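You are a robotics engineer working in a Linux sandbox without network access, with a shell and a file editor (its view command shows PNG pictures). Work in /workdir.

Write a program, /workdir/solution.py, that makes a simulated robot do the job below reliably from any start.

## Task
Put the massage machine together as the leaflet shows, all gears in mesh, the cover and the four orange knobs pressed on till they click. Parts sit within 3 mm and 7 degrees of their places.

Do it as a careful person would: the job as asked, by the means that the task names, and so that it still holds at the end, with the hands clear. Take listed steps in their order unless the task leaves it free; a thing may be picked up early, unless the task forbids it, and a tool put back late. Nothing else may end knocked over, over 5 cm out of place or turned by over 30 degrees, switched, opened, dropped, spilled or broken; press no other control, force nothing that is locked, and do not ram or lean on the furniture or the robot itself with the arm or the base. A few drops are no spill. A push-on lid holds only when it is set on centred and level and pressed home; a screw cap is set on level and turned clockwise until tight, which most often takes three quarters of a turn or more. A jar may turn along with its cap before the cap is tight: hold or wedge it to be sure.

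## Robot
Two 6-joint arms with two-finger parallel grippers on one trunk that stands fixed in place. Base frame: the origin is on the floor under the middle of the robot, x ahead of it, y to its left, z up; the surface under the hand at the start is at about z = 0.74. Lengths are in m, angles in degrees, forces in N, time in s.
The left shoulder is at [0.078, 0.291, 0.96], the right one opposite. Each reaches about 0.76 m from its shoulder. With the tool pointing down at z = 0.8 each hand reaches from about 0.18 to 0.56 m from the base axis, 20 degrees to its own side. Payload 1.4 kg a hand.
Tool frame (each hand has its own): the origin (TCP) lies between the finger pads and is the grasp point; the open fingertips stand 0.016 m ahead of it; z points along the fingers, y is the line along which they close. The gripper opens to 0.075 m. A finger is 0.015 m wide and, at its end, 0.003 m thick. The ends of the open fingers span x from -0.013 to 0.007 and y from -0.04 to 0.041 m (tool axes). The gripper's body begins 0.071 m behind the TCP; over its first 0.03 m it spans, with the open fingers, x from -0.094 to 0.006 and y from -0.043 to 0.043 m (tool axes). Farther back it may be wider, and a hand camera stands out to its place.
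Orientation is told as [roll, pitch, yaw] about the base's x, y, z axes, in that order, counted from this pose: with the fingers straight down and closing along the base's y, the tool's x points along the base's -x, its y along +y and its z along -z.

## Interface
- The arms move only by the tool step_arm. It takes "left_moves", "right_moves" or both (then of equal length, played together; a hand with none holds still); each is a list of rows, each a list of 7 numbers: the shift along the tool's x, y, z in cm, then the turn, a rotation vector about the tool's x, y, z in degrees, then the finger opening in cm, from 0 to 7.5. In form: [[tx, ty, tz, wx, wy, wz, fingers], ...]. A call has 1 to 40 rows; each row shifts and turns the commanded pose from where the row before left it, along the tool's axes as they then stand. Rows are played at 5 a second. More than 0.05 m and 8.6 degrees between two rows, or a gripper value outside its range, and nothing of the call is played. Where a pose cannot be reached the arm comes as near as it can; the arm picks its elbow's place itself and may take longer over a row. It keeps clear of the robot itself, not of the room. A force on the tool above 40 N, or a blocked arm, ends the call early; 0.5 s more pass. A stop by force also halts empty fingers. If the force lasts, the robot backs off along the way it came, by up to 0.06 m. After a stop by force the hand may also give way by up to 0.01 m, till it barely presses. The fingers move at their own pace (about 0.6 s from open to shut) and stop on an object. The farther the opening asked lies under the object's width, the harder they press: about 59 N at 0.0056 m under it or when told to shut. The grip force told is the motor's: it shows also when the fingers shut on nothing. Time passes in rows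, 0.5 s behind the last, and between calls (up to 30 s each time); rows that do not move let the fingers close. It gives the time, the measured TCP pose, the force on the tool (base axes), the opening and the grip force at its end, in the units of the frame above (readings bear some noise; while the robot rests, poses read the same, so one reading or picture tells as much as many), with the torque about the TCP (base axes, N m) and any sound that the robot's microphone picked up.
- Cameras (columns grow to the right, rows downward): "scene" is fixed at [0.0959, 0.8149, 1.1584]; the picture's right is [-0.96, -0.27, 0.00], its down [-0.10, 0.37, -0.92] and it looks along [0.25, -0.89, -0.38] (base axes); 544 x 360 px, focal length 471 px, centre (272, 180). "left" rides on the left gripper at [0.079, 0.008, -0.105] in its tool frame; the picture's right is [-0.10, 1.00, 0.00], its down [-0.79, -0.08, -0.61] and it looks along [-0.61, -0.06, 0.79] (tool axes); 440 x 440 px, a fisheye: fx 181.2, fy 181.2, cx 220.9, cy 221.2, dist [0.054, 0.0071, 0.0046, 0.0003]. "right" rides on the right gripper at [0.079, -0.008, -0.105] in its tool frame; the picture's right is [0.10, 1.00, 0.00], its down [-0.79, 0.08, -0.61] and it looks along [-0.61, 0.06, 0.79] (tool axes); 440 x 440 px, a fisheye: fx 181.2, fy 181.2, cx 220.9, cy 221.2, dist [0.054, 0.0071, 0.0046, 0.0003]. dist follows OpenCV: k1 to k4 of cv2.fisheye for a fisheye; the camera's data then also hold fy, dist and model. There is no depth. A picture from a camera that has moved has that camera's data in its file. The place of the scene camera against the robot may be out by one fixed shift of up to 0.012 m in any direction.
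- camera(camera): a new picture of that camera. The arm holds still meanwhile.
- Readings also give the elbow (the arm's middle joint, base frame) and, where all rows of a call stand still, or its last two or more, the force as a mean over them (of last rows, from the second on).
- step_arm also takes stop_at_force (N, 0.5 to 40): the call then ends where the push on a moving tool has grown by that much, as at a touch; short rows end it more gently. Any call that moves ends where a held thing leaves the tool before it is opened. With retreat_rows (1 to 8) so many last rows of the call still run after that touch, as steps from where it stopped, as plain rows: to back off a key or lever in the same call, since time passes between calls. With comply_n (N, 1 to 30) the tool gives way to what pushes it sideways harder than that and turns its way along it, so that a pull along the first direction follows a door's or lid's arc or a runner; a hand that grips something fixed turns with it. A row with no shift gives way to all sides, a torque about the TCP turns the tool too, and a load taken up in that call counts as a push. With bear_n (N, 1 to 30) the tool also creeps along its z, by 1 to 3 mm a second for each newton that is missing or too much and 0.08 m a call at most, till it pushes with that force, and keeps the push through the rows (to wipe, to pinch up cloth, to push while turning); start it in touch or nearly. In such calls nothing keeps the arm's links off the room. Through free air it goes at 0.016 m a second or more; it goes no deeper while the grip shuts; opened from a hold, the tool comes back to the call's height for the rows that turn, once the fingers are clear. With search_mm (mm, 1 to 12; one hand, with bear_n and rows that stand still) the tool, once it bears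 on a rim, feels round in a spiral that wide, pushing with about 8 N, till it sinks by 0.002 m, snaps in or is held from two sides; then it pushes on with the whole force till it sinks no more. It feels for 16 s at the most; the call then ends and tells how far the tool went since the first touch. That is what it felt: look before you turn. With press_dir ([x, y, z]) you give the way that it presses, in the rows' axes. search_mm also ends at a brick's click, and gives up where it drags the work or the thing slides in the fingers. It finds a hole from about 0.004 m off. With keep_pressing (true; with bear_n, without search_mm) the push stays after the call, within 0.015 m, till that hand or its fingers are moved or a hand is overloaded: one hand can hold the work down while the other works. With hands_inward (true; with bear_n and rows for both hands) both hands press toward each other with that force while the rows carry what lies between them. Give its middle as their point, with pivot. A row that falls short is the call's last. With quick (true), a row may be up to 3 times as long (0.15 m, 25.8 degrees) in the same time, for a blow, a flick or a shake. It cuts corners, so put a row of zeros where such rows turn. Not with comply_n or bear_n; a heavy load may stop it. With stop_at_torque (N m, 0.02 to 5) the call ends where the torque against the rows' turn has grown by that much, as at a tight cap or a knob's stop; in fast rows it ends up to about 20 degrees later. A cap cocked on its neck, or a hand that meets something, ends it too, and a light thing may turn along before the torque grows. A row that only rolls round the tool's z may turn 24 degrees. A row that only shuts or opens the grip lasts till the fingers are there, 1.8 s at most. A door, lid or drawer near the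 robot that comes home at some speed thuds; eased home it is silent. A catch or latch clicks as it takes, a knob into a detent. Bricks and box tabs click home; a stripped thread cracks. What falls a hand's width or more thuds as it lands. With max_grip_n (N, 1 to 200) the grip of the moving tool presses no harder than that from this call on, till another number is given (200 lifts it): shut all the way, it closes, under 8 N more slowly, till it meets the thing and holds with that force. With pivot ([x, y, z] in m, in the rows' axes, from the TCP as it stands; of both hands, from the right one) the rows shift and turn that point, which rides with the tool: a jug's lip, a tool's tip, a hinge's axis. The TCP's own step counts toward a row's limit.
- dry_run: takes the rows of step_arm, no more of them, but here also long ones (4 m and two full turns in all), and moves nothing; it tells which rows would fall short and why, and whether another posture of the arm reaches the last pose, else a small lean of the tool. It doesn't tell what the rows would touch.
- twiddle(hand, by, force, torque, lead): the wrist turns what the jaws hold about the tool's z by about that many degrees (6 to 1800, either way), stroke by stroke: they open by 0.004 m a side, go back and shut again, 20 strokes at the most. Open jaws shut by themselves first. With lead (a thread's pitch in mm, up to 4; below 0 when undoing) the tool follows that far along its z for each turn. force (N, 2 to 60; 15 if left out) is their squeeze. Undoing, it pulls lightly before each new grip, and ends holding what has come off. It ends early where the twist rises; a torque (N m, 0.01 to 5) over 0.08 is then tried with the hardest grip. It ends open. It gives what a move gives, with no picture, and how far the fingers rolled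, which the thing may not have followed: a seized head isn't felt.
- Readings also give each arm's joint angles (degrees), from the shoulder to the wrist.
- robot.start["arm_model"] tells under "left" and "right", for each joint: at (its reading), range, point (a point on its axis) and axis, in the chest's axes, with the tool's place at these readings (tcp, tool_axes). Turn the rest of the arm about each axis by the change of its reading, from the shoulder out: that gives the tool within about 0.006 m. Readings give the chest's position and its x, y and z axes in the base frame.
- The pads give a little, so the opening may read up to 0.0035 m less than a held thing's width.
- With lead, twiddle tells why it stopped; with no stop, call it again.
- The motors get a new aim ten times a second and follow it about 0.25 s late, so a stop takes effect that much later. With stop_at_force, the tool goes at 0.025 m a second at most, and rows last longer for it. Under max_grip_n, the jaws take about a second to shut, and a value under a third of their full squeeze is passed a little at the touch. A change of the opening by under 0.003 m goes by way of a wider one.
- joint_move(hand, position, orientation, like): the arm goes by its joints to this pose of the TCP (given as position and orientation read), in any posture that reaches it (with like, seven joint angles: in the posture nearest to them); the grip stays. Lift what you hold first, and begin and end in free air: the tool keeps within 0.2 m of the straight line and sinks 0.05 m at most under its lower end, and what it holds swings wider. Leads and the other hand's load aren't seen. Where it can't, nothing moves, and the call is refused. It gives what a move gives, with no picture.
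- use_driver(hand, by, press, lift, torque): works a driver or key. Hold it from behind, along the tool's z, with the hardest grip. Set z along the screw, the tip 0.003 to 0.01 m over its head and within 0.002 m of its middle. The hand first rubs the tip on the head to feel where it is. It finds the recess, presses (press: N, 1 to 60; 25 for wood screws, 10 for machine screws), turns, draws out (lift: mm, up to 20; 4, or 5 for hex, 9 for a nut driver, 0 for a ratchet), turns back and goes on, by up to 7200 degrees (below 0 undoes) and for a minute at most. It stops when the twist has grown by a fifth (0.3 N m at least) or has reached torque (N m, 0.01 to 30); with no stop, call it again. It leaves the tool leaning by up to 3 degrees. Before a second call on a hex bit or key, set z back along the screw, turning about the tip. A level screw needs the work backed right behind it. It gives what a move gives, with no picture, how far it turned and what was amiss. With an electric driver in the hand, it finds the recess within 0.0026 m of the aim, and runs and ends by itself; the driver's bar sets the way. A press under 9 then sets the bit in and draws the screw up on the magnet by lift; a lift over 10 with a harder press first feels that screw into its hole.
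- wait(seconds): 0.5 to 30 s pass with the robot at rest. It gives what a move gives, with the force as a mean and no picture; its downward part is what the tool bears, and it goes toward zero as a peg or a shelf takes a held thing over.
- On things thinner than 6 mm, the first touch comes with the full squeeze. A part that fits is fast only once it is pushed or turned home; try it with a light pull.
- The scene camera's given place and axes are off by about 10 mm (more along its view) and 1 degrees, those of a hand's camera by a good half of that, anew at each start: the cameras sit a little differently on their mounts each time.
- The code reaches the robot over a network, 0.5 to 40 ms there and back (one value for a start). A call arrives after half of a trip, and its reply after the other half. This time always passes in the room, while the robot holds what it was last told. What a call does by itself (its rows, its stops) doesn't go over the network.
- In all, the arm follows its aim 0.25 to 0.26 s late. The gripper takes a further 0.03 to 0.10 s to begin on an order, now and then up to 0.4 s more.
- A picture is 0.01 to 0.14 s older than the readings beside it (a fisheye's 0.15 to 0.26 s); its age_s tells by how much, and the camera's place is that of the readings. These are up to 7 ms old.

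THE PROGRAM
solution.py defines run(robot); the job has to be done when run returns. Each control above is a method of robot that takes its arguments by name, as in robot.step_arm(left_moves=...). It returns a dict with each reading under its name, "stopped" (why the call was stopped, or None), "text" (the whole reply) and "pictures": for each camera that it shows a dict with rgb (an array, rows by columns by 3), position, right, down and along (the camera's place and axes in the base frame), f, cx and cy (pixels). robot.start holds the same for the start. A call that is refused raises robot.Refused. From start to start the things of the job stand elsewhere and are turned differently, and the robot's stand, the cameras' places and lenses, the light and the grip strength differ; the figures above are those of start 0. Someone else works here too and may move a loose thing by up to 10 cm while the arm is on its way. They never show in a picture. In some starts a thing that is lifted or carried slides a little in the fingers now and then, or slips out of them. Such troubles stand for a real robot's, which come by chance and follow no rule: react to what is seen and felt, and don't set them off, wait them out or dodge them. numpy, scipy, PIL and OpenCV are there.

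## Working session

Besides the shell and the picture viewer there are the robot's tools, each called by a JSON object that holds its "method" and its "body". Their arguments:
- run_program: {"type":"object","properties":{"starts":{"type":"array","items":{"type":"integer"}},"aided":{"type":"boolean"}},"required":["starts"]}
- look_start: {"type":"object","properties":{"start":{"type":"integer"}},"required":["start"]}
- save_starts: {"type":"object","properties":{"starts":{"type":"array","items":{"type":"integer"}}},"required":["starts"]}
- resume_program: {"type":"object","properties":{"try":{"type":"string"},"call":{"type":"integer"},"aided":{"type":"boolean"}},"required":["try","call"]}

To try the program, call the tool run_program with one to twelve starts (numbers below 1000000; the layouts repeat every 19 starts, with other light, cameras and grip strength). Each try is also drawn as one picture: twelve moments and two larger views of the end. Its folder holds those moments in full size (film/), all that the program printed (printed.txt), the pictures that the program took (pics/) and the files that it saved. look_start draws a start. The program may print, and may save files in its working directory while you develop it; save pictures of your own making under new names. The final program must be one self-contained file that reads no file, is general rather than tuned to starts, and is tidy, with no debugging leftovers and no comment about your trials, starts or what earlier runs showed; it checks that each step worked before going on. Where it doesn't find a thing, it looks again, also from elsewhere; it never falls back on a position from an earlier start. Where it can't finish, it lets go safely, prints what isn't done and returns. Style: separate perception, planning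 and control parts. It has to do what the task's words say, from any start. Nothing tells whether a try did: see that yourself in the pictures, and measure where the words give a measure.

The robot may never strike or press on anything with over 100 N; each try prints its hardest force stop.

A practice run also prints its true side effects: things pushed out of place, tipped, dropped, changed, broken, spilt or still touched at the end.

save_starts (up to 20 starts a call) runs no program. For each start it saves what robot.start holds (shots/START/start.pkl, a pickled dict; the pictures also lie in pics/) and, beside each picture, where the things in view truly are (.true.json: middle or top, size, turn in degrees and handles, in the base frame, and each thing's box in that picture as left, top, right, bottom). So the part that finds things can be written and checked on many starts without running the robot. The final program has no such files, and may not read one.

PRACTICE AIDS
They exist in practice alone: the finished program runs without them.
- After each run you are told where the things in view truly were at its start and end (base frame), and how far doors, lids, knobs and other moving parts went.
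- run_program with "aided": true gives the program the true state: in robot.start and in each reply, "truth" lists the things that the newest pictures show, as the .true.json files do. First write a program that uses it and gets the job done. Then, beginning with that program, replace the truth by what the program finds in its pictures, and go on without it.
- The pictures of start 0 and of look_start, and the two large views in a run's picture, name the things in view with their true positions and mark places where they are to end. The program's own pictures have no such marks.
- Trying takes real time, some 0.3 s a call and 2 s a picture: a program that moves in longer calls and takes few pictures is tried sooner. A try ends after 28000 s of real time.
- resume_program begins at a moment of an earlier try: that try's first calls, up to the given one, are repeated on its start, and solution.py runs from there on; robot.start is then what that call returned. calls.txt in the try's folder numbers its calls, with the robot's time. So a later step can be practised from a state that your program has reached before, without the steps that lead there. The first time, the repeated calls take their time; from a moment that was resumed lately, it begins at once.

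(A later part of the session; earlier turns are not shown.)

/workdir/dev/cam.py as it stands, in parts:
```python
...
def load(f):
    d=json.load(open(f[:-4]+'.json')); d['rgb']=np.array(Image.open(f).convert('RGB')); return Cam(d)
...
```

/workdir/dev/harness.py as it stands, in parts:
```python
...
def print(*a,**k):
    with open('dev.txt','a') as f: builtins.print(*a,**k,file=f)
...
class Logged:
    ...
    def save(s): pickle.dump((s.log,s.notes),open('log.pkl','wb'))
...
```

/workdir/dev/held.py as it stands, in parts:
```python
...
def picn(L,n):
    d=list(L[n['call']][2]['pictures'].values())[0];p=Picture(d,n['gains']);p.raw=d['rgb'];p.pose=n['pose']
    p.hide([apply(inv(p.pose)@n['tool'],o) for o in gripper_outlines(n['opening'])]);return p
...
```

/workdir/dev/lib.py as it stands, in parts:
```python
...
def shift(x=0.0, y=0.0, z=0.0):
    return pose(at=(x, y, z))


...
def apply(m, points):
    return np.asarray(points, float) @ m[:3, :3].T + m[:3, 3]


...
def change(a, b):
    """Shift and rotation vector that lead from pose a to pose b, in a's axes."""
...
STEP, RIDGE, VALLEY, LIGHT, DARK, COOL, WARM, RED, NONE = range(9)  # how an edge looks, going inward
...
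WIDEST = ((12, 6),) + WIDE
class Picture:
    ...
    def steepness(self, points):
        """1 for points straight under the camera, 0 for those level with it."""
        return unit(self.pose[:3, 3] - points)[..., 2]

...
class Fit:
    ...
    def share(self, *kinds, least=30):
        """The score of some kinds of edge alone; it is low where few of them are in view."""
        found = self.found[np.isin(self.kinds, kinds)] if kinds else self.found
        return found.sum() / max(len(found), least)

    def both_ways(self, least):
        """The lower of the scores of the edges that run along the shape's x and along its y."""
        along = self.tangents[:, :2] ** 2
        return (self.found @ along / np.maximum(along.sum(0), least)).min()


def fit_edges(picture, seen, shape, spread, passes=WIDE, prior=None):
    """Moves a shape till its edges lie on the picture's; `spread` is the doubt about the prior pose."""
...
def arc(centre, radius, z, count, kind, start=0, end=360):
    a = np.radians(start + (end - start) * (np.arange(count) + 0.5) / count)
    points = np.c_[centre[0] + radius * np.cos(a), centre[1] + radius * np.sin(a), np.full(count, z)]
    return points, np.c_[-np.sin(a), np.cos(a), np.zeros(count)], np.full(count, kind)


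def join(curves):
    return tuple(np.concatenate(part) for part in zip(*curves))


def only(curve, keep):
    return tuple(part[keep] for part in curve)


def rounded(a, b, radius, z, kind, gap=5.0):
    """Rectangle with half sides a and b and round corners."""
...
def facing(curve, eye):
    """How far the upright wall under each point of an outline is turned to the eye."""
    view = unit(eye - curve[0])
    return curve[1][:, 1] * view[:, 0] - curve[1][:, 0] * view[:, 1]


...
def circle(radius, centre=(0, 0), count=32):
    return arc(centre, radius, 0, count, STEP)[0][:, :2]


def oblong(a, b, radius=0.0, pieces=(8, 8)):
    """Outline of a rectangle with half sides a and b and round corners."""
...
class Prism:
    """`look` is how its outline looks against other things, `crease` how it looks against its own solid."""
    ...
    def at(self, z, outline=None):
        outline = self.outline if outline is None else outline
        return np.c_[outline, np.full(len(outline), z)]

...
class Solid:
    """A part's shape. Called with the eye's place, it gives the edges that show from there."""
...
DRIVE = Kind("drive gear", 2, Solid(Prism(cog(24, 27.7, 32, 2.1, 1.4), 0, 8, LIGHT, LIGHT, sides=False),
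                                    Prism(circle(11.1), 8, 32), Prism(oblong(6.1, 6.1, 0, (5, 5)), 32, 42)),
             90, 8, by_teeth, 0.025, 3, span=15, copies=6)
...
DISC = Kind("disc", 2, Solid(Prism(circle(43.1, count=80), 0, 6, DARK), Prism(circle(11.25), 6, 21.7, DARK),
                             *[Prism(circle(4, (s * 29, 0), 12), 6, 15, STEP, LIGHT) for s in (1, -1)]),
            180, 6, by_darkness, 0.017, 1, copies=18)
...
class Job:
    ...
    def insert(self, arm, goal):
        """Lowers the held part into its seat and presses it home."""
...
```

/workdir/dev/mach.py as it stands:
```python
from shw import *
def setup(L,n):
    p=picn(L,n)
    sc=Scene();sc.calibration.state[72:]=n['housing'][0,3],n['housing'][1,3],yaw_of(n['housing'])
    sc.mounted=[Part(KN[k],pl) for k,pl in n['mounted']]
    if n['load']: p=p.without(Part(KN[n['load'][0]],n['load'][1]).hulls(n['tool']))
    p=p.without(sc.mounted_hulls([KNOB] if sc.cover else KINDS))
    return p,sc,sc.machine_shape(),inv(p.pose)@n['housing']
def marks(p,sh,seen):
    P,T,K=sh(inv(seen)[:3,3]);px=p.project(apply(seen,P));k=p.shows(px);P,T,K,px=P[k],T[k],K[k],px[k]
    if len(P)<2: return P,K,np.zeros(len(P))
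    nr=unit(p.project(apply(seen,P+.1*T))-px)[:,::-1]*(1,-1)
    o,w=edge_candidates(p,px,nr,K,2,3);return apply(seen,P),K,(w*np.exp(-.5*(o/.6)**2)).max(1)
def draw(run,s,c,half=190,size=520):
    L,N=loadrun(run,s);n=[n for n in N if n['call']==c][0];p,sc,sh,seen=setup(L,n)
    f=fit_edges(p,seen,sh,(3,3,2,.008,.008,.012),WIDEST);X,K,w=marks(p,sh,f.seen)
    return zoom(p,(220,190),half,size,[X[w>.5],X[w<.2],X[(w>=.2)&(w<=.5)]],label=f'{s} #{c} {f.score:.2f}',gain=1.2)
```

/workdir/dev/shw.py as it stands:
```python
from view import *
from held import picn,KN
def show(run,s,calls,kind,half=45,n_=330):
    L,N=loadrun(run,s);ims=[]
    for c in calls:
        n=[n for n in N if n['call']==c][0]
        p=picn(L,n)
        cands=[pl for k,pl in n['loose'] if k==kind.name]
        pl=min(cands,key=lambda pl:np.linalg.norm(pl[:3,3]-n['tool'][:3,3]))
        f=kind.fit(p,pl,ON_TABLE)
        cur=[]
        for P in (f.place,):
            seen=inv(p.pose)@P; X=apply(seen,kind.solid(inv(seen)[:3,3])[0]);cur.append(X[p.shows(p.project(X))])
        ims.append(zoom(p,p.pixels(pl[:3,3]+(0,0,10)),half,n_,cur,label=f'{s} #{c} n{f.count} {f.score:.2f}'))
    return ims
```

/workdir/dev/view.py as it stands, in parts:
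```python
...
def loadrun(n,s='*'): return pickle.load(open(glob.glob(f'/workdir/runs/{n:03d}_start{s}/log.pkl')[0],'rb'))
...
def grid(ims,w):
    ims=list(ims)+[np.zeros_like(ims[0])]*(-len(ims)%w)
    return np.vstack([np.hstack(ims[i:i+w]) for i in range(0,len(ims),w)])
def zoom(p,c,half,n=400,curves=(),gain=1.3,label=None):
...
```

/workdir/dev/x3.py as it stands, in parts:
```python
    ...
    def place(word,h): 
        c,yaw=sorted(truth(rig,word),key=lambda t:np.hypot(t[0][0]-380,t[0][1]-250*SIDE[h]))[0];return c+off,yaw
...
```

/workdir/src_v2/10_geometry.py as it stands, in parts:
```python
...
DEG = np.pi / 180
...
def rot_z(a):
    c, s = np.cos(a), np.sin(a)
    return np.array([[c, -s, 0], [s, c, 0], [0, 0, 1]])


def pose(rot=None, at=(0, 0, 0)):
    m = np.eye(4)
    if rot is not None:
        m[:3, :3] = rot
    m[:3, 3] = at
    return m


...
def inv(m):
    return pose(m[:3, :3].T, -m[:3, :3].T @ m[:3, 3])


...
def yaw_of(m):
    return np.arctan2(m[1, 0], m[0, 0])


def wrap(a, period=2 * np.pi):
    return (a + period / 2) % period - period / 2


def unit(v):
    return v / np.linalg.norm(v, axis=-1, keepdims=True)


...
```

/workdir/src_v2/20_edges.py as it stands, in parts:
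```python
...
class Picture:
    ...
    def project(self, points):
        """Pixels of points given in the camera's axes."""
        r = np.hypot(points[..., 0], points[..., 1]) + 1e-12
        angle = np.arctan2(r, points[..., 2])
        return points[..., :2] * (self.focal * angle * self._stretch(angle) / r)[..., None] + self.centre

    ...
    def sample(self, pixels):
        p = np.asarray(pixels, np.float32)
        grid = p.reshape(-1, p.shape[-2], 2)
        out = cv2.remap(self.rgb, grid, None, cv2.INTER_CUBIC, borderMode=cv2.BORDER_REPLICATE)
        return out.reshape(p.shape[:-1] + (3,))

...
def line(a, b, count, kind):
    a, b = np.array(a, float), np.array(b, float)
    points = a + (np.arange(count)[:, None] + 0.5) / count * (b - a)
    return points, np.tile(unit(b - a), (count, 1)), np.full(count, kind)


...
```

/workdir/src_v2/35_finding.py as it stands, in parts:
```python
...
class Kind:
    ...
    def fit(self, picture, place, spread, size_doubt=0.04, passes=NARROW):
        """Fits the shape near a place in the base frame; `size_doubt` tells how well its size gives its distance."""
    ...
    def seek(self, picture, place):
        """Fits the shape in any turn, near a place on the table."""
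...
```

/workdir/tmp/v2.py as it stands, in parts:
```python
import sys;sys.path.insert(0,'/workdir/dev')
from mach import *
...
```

View /workdir/tmp/a.png

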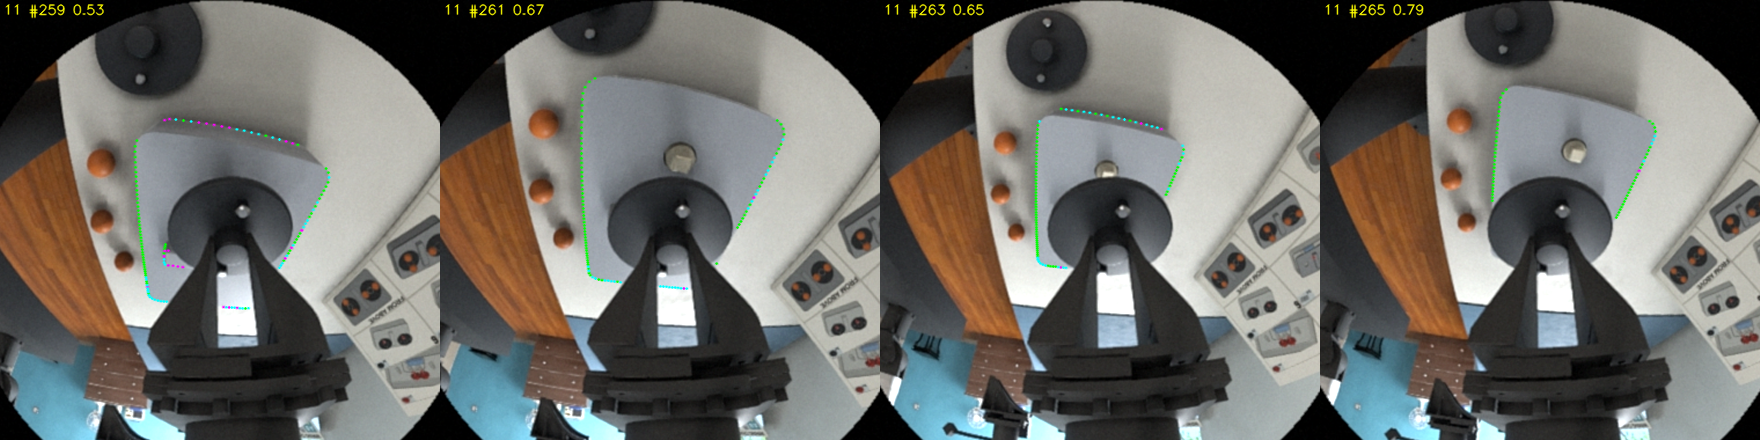

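```bash
cd /workdir && export OMP_NUM_THREADS=1 OPENBLAS_NUM_THREADS=1 && cat > tmp/m1.py <<'E'
import sys;sys.path.insert(0,'/workdir/dev')
from mach import *
import lib
def closed2(drives,discs,crease=True,shaft=True):
    lid, foot = rounded(110, 75, 14.3, 53.3, COOL, 4), rounded(107.6, 72.85, 14.4, 0.4, COOL, 6.5)
    near=rounded(110, 75, 14.3, 53.3, STEP, 5)
    pr=[Prism(oblong(10.5, 49.6, 1.6, (20, 4)), 53.3, 68)]
    if shaft:
      for d in drives:
        pr+=[Prism(circle(11.1,d[:2,3],24),53.3,59.2),Prism(apply(d,Prism(oblong(6.1,6.1,0,(1,1)),0,0).at(0))[:,:2],59.2,69.2,NONE,NONE)]
    top=Solid(*pr)
    def shape(eye):
        edges = join([only(lid, facing(lid, eye) < -0.02), only(foot, facing(foot, eye) > 0.1), top(eye)]+([only(near,facing(near,eye)>=-0.02)] if crease else []))
        for disc in discs:
            x, y, z = disc[:3, 3]
            for level in (z, z + 6):
                passed = edges[0] + np.maximum(level - edges[0][:, 2:], 0) / (eye[2] - edges[0][:, 2:]) * (eye - edges[0])
                edges = only(edges, np.hypot(passed[:, 0] - x, passed[:, 1] - y) > 45)
        for disc in discs:
            t, low = (arc(disc[:2, 3], 42.6, disc[2, 3] + z, 56, DARK) for z in (6, 0))
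            edges = join([edges, only(t, facing(t, eye) < 0), only(low, facing(low, eye) > 0.05)])
        return edges
    return shape
R=[];Wd=[]
for run,s in ((21,0),(21,3),(21,7),(21,10),(21,11),(21,13),(18,14)):
    L,N=loadrun(run,s)
    for n in N:
        if not any(k=='cover' for k,_ in n['mounted']): continue
        p,sc,sh,seen=setup(L,n)
        if p.steepness(n['housing'][:3,3])<.45: continue
        dr=[q.place for q in sc.mounted if q.kind is DRIVE];di=[q.place for q in sc.mounted if q.kind is DISC]
        row=[];wr=[]
        for shp in (sh,closed2(dr,di,True,False),closed2(dr,di,False,True),closed2(dr,di)):
            f=fit_edges(p,seen,shp,(3,3,2,.008,.008,.012),WIDEST)
            row.append([f.both_ways(35),f.share(least=90),*change(seen,f.seen)[:3]])
            w=[fit_edges(p,seen@shift(*d),shp,(3,3,2,.008,.008,.012),WIDEST) for d in ((25,0),(0,25),(-25,0),(0,-25))]
            wr.append(np.mean([g.both_ways(35)>.37 and g.share(least=90)>.45 and np.linalg.norm(change(seen,g.seen)[:2])>5 for g in w]))
        R.append(row);Wd.append(wr)
        if n['call'] in(259,261,263,265) and s==11: print(np.array(row)[:,:2].ravel())
R=np.array(R);print(R.shape,'sure',((R[...,0]>.37)&(R[...,1]>.45)).mean(0),'share',R[...,1].mean(0),'false',np.mean(Wd,0)*100)
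ok=(R[:,0,0]>.37)&(R[:,0,1]>.45);print(R[ok][...,2:].mean(0),R[ok][...,2:].std(0))
E
python tmp/m1.py
```

```text
[0.28 0.53 0.41 0.55 0.28 0.53 0.41 0.55]
[0.3  0.67 0.54 0.67 0.47 0.65 0.43 0.61]
[0.35 0.65 0.63 0.71 0.5  0.66 0.62 0.69]
[0.06 0.53 0.74 0.81 0.39 0.76 0.76 0.77]
(290, 4, 5) sure [0.83 0.91 0.85 0.91] share [0.58 0.6  0.58 0.6 ] false [0.52 0.17 0.17 0.  ]
[[-0.02  0.01 -0.09]
 [-0.03  0.02 -0.11]
 [-0.04  0.02 -0.14]
 [-0.05  0.04 -0.16]] [[0.37 0.43 0.43]
 [0.36 0.44 0.43]
 [0.37 0.45 0.44]
 [0.37 0.45 0.44]]
```

```bash
cd /workdir && export OMP_NUM_THREADS=1 OPENBLAS_NUM_THREADS=1 && cat > tmp/d1.py <<'E'
import sys;sys.path.insert(0,'/workdir/dev')
from shw import *
ims=[]
for run,s in ((21,0),(21,3),(21,7),(21,10),(21,11),(21,13),(18,14),(18,0),(18,10),(18,13)):
    L,N=loadrun(run,s);o=[];prev=None
    for n in N:
        T=[t for t in L[n['call']][2]['truth'] if 'drive' in t['name']]
        H=[t for t in L[n['call']][2]['truth'] if 'housing' in t['name']]
        if n['load']:
            if n['load'][0]!='drive gear': continue
            pl=n['tool']@n['load'][1];tag='h'
        else:
            c=[pl for k,pl in n['loose'] if k=='drive gear' and np.linalg.norm((pl-n['tool'])[:2,3])<50 and n['tool'][2,3]<850]
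            if not c: continue
            pl=c[0];tag='l'
        if not T: continue
        t=min(T,key=lambda t:np.linalg.norm(np.array(t['centre'][:2])*1e3-pl[:2,3]))
        if np.linalg.norm(np.array(t['centre'][:2])*1e3-pl[:2,3])>30: continue
        p=picn(L,n)
        if H: off=wrap(yaw_of(n['housing'])-H[0]['yaw']*DEG,np.pi);prev=off
        else: off=prev or 0
        f=DRIVE.seek(p,pl) if tag=='l' else DRIVE.fit(p,pl,(2,2,2,.01,.01,.05))
        if f.share(least=40)<.4: continue
        k0=round(wrap(t['yaw']*DEG+off-yaw_of(f.place),np.pi/2)/(15*DEG))
        sc=[DRIVE.fit(p,f.place@pose(rot_z((k0+k)*15*DEG)),(1,1,1,.005,.005,.02)).found.sum() for k in range(6)]
        o.append(f"{tag}{np.linalg.norm(p.pose[:3,3]-pl[:3,3]):.0f}:{sc[0]-max(sc[1:]):.1f}")
    print(run,s,*o)
E
python tmp/d1.py
```

```text
21 0 l214:4.2 l169:4.5 h155:3.3 h156:2.3 h156:2.4 h156:1.5 l203:2.2 l165:5.5 h154:5.6 h154:0.5 h154:5.0 h154:3.0
21 3 l214:7.9 l172:6.8 h160:5.3 h160:5.1 h161:9.1 h161:7.7 l213:-0.6 l212:3.9 l211:3.2 l166:4.0 h152:1.5 h152:0.8 h152:-1.4 h152:-3.1
21 7 l183:1.8 l154:3.0 h146:2.1 h147:-1.2 l199:9.5 l197:-3.5 l198:3.5 l199:2.6 l160:2.8 h150:0.1 h150:-3.3 h150:-5.2 h150:-8.0 l174:-1.0 l170:1.6 l172:-1.0 l170:8.2 l169:3.7 l151:-3.8 h145:-1.9 h145:-2.1 l212:3.5 l212:2.1 l167:6.1 h154:0.6 h154:0.5 h155:5.7 h155:5.3
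21 10 l202:3.9 l199:-1.3 l166:3.2 h153:3.9 h154:5.1 h153:4.2 h153:1.1 l204:2.6 l168:1.3 h160:0.6 h160:4.6 h160:8.6 h160:6.7
21 11 l190:1.9 l156:3.1 h147:-5.8 h148:1.9 h148:6.3 h148:5.0 l198:-0.6 l162:3.2 h152:3.3 h152:-3.3 h152:-2.2 h152:-2.5
21 13 l212:10.1 l164:5.7 h146:2.3 h147:-0.4 h147:4.0 h147:4.9 l210:3.7 l164:3.3 h149:1.4 h150:0.9 h150:-0.9 h149:-0.4
18 14 l206:-1.6 l203:5.5 l201:-2.7 l201:3.9 l200:5.8 l204:1.5 l163:7.3 h150:4.9 h151:2.6 h152:-0.6 h152:0.4 l211:2.3 l173:3.7 h162:-2.2 h163:-1.1 h163:2.0 h163:-0.3
18 0 l216:1.3 l169:0.3 h155:3.7 h155:-0.8 h156:-2.1 h156:-1.9 l205:-0.7 l164:4.9 h150:5.2 h151:5.9 h150:5.4 h151:-1.4
18 10 l202:4.5 l166:0.9 h152:3.5 h152:-0.5 h151:-2.6 h151:-4.7 l207:5.7 l198:1.5 l169:1.9 h159:-1.3 h159:1.6 h158:3.2 h159:8.3
18 13 l212:6.5 l164:5.5 h150:4.1 h150:1.2 h150:2.0 h150:3.5 l210:7.8 l166:-0.6 h150:1.4 h150:-2.3 h151:3.6 h151:2.9 h151:3.6
```

```bash
cd /workdir && export OMP_NUM_THREADS=1 OPENBLAS_NUM_THREADS=1 && cat > tmp/d2.py <<'E'
import sys;sys.path.insert(0,'/workdir/dev')
from shw import *
def cases(runs):
  for run,s in runs:
    L,N=loadrun(run,s);prev=None
    for n in N:
        T=[t for t in L[n['call']][2]['truth'] if 'drive' in t['name']]
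        H=[t for t in L[n['call']][2]['truth'] if 'housing' in t['name']]
        if H: prev=wrap(yaw_of(n['housing'])-H[0]['yaw']*DEG,np.pi)
        if n['load']:
            if n['load'][0]!='drive gear': continue
            pl=n['tool']@n['load'][1];tag='h'
        else:
            c=[pl for k,pl in n['loose'] if k=='drive gear' and np.linalg.norm((pl-n['tool'])[:2,3])<50 and n['tool'][2,3]<850]
            if not c: continue
            pl=c[0];tag='l'
        if not T: continue
        t=min(T,key=lambda t:np.linalg.norm(np.array(t['centre'][:2])*1e3-pl[:2,3]))
        if np.linalg.norm(np.array(t['centre'][:2])*1e3-pl[:2,3])>30: continue
        p=picn(L,n)
        f=DRIVE.seek(p,pl) if tag=='l' else DRIVE.fit(p,pl,(2,2,2,.01,.01,.05))
        if f.share(least=40)<.4: continue
        k0=round(wrap(t['yaw']*DEG+(prev or 0)-yaw_of(f.place),np.pi/2)/(15*DEG))
        f=DRIVE.fit(p,f.place@pose(rot_z(k0*15*DEG)),(1,1,1,.005,.005,.02))
        yield (run,s,n['call'],tag),p,f
if __name__=='__main__':
    C=list(cases(((21,0),(21,3),(21,7),(21,10),(21,11),(21,13),(18,14),(18,0),(18,10),(18,13))))
    pickle.dump([(k,p,f.seen,f.place) for k,p,f in C],open('tmp/drives.pkl','wb'))
    ims=[]
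    for key,p,f in C[::4][:32]:
        X=apply(f.seen,[(6.1*a,6.1*b,z) for a in(1,-1) for b in (1,-1) for z in (32,42)])
        ims.append(zoom(p,p.project(apply(f.seen,(0,0,37))),24,220,[X],label=str(key[1:]),gain=1.1))
    save(grid(ims,8));print(len(C))
E
python tmp/d2.py
```

```text
146
```

View /workdir/tmp/a.png

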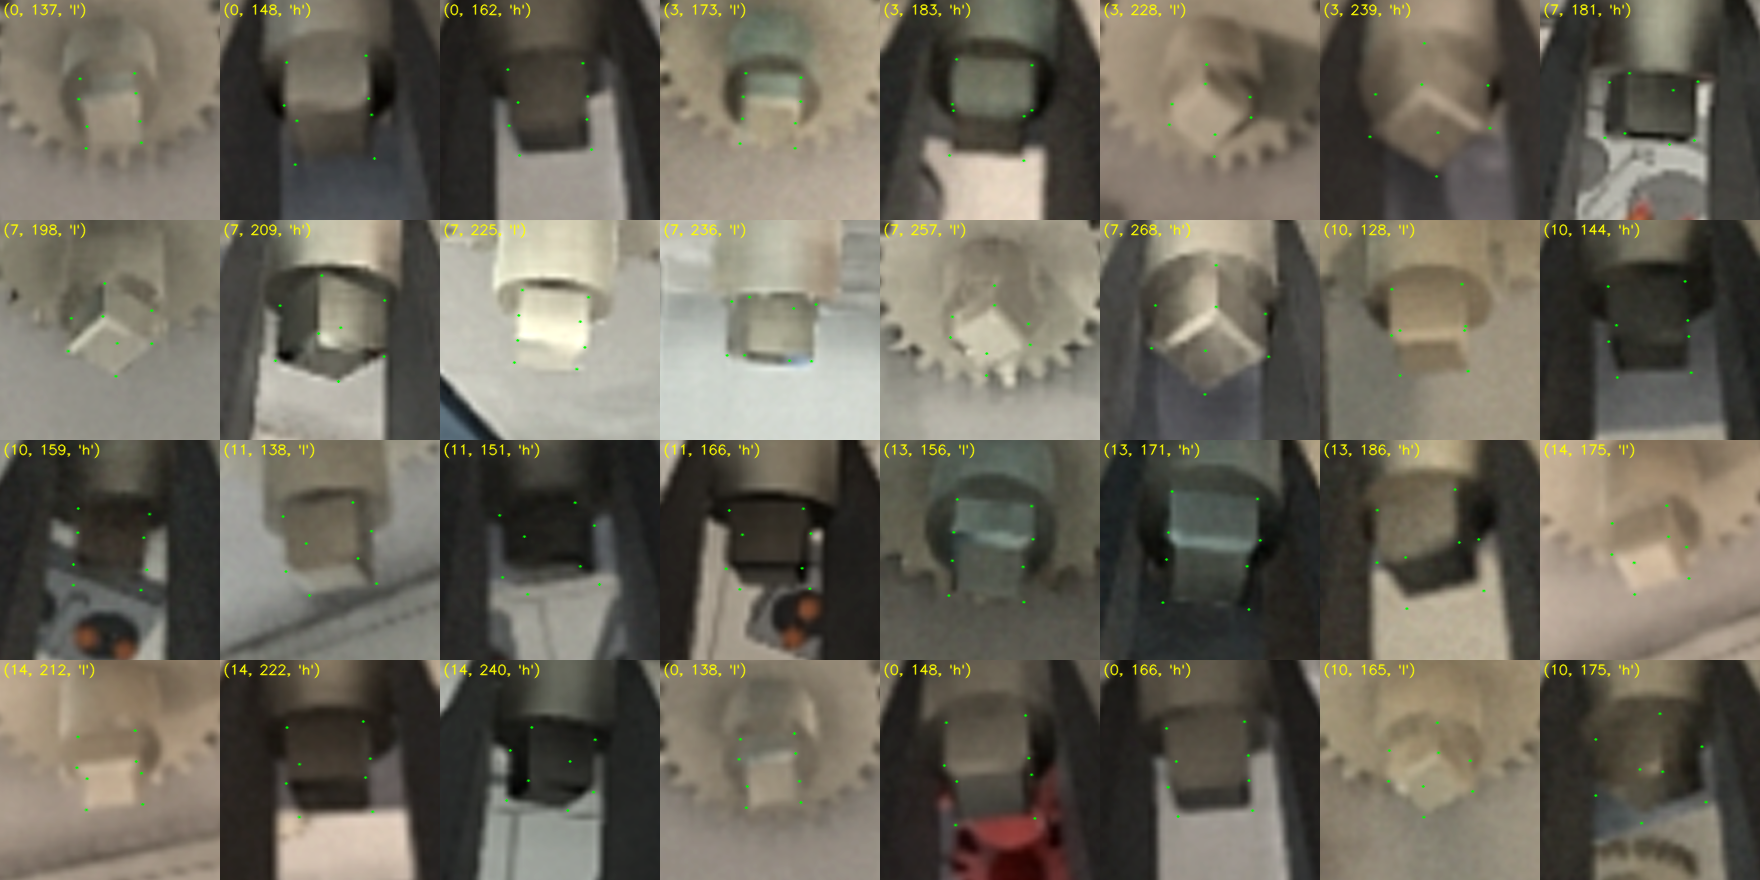

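```bash
cd /workdir && export OMP_NUM_THREADS=1 OPENBLAS_NUM_THREADS=1 && cat > tmp/d3.py <<'E'
import sys;sys.path.insert(0,'/workdir/dev')
from shw import *
C=pickle.load(open('tmp/drives.pkl','rb'))
def square(eye,half,top,htop):
    cur=[]
    for k in range(4):
        r=rot_z(k*np.pi/2);f=(r.T@eye)[0]>half;f2=(r.T@eye)[1]>half
        c=[line((htop,-htop,top),(htop,htop,top),8,0)]
        if f: c.append(line((half,-half,32),(half,half,32),8,0))
        if f or f2: c.append(line((half-.3,half-.3,32.5),(half-.3,half-.3,top-1),6,0))
        p,t,_=join(c);cur.append((p@r.T,t@r.T))
    return join(cur)
def oriented(p,seen,half=6,top=41.5,htop=5.5,power=.5,reach=1.5,sharp=1,d=.75):
    out=[]
    sh=np.stack(np.meshgrid(*[np.arange(-reach,reach+.1,.5)]*2),-1).reshape(-1,1,2)
    for k in range(6):
        s=seen@pose(rot_z(k*15*DEG));P,T=square(inv(s)[:3,3],half,top,htop)
        px=p.project(apply(s,P));t=p.project(apply(s,P+T))-px;w=np.linalg.norm(t,axis=1);t=unit(t);n=t[:,::-1]*(1,-1)
        L=lambda o:np.log(np.maximum(p.sample(px+sh+o),0)+15)
        gn=((L(d*n)-L(-d*n))**2).mean(-1);gt=((L(d*t)-L(-d*t))**2).mean(-1)
        m=gn+gt+1e-9;c=(gn-gt)/m
        c=np.cos(np.minimum(np.arccos(c)*sharp,np.pi))
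        e=(m**(power/2)*c*w).sum(1)/w.sum()
        out.append(e.max())
    return np.array(out)
def rep(name,f):
    S=np.array([f(p,seen) for k,p,seen,_ in C]);l=np.array([k[3]=='l' for k,*_ in C])
    m=(S[:,0]-S[:,1:].max(1))/np.abs(S).max(1)
    print(name,'loose wrong %d/%d p10 %.2f med %.2f | held wrong %d/%d p10 %.2f med %.2f'%((m[l]<0).sum(),l.sum(),np.percentile(m[l],10),np.median(m[l]),(m[~l]<0).sum(),(~l).sum(),np.percentile(m[~l],10),np.median(m[~l])))
    return m
if __name__=='__main__':
  for kw in ({},dict(power=.2),dict(power=1),dict(sharp=2),dict(sharp=2,power=.2),dict(sharp=3,power=.2),dict(sharp=2,power=.2,top=41,htop=5.3),dict(sharp=2,power=.2,top=41.7,htop=5),dict(sharp=2,power=.2,reach=1),dict(sharp=2,power=.2,reach=2.5),dict(sharp=2,power=.2,d=1.2)):
    rep(str(kw),lambda p,s:oriented(p,s,**kw))
E
python tmp/d3.py
```

```text
{} loose wrong 2/61 p10 0.07 med 0.25 | held wrong 5/85 p10 0.07 med 0.29
{'power': 0.2} loose wrong 1/61 p10 0.07 med 0.24 | held wrong 5/85 p10 0.04 med 0.27
{'power': 1} loose wrong 6/61 p10 0.01 med 0.27 | held wrong 6/85 p10 0.10 med 0.32
{'sharp': 2} loose wrong 3/61 p10 0.17 med 0.58 | held wrong 4/85 p10 0.17 med 0.58
{'sharp': 2, 'power': 0.2} loose wrong 2/61 p10 0.19 med 0.53 | held wrong 5/85 p10 0.16 med 0.50
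{'sharp': 3, 'power': 0.2} loose wrong 3/61 p10 0.12 med 0.35 | held wrong 5/85 p10 0.09 med 0.43
{'sharp': 2, 'power': 0.2, 'top': 41, 'htop': 5.3} loose wrong 4/61 p10 0.13 med 0.50 | held wrong 6/85 p10 0.14 med 0.57
{'sharp': 2, 'power': 0.2, 'top': 41.7, 'htop': 5} loose wrong 3/61 p10 0.14 med 0.48 | held wrong 6/85 p10 0.17 med 0.57
{'sharp': 2, 'power': 0.2, 'reach': 1} loose wrong 1/61 p10 0.23 med 0.52 | held wrong 1/85 p10 0.25 med 0.63
{'sharp': 2, 'power': 0.2, 'reach': 2.5} loose wrong 3/61 p10 0.23 med 0.55 | held wrong 11/85 p10 -0.03 med 0.47
{'sharp': 2, 'power': 0.2, 'd': 1.2} loose wrong 3/61 p10 0.12 med 0.49 | held wrong 7/85 p10 0.11 med 0.48
```

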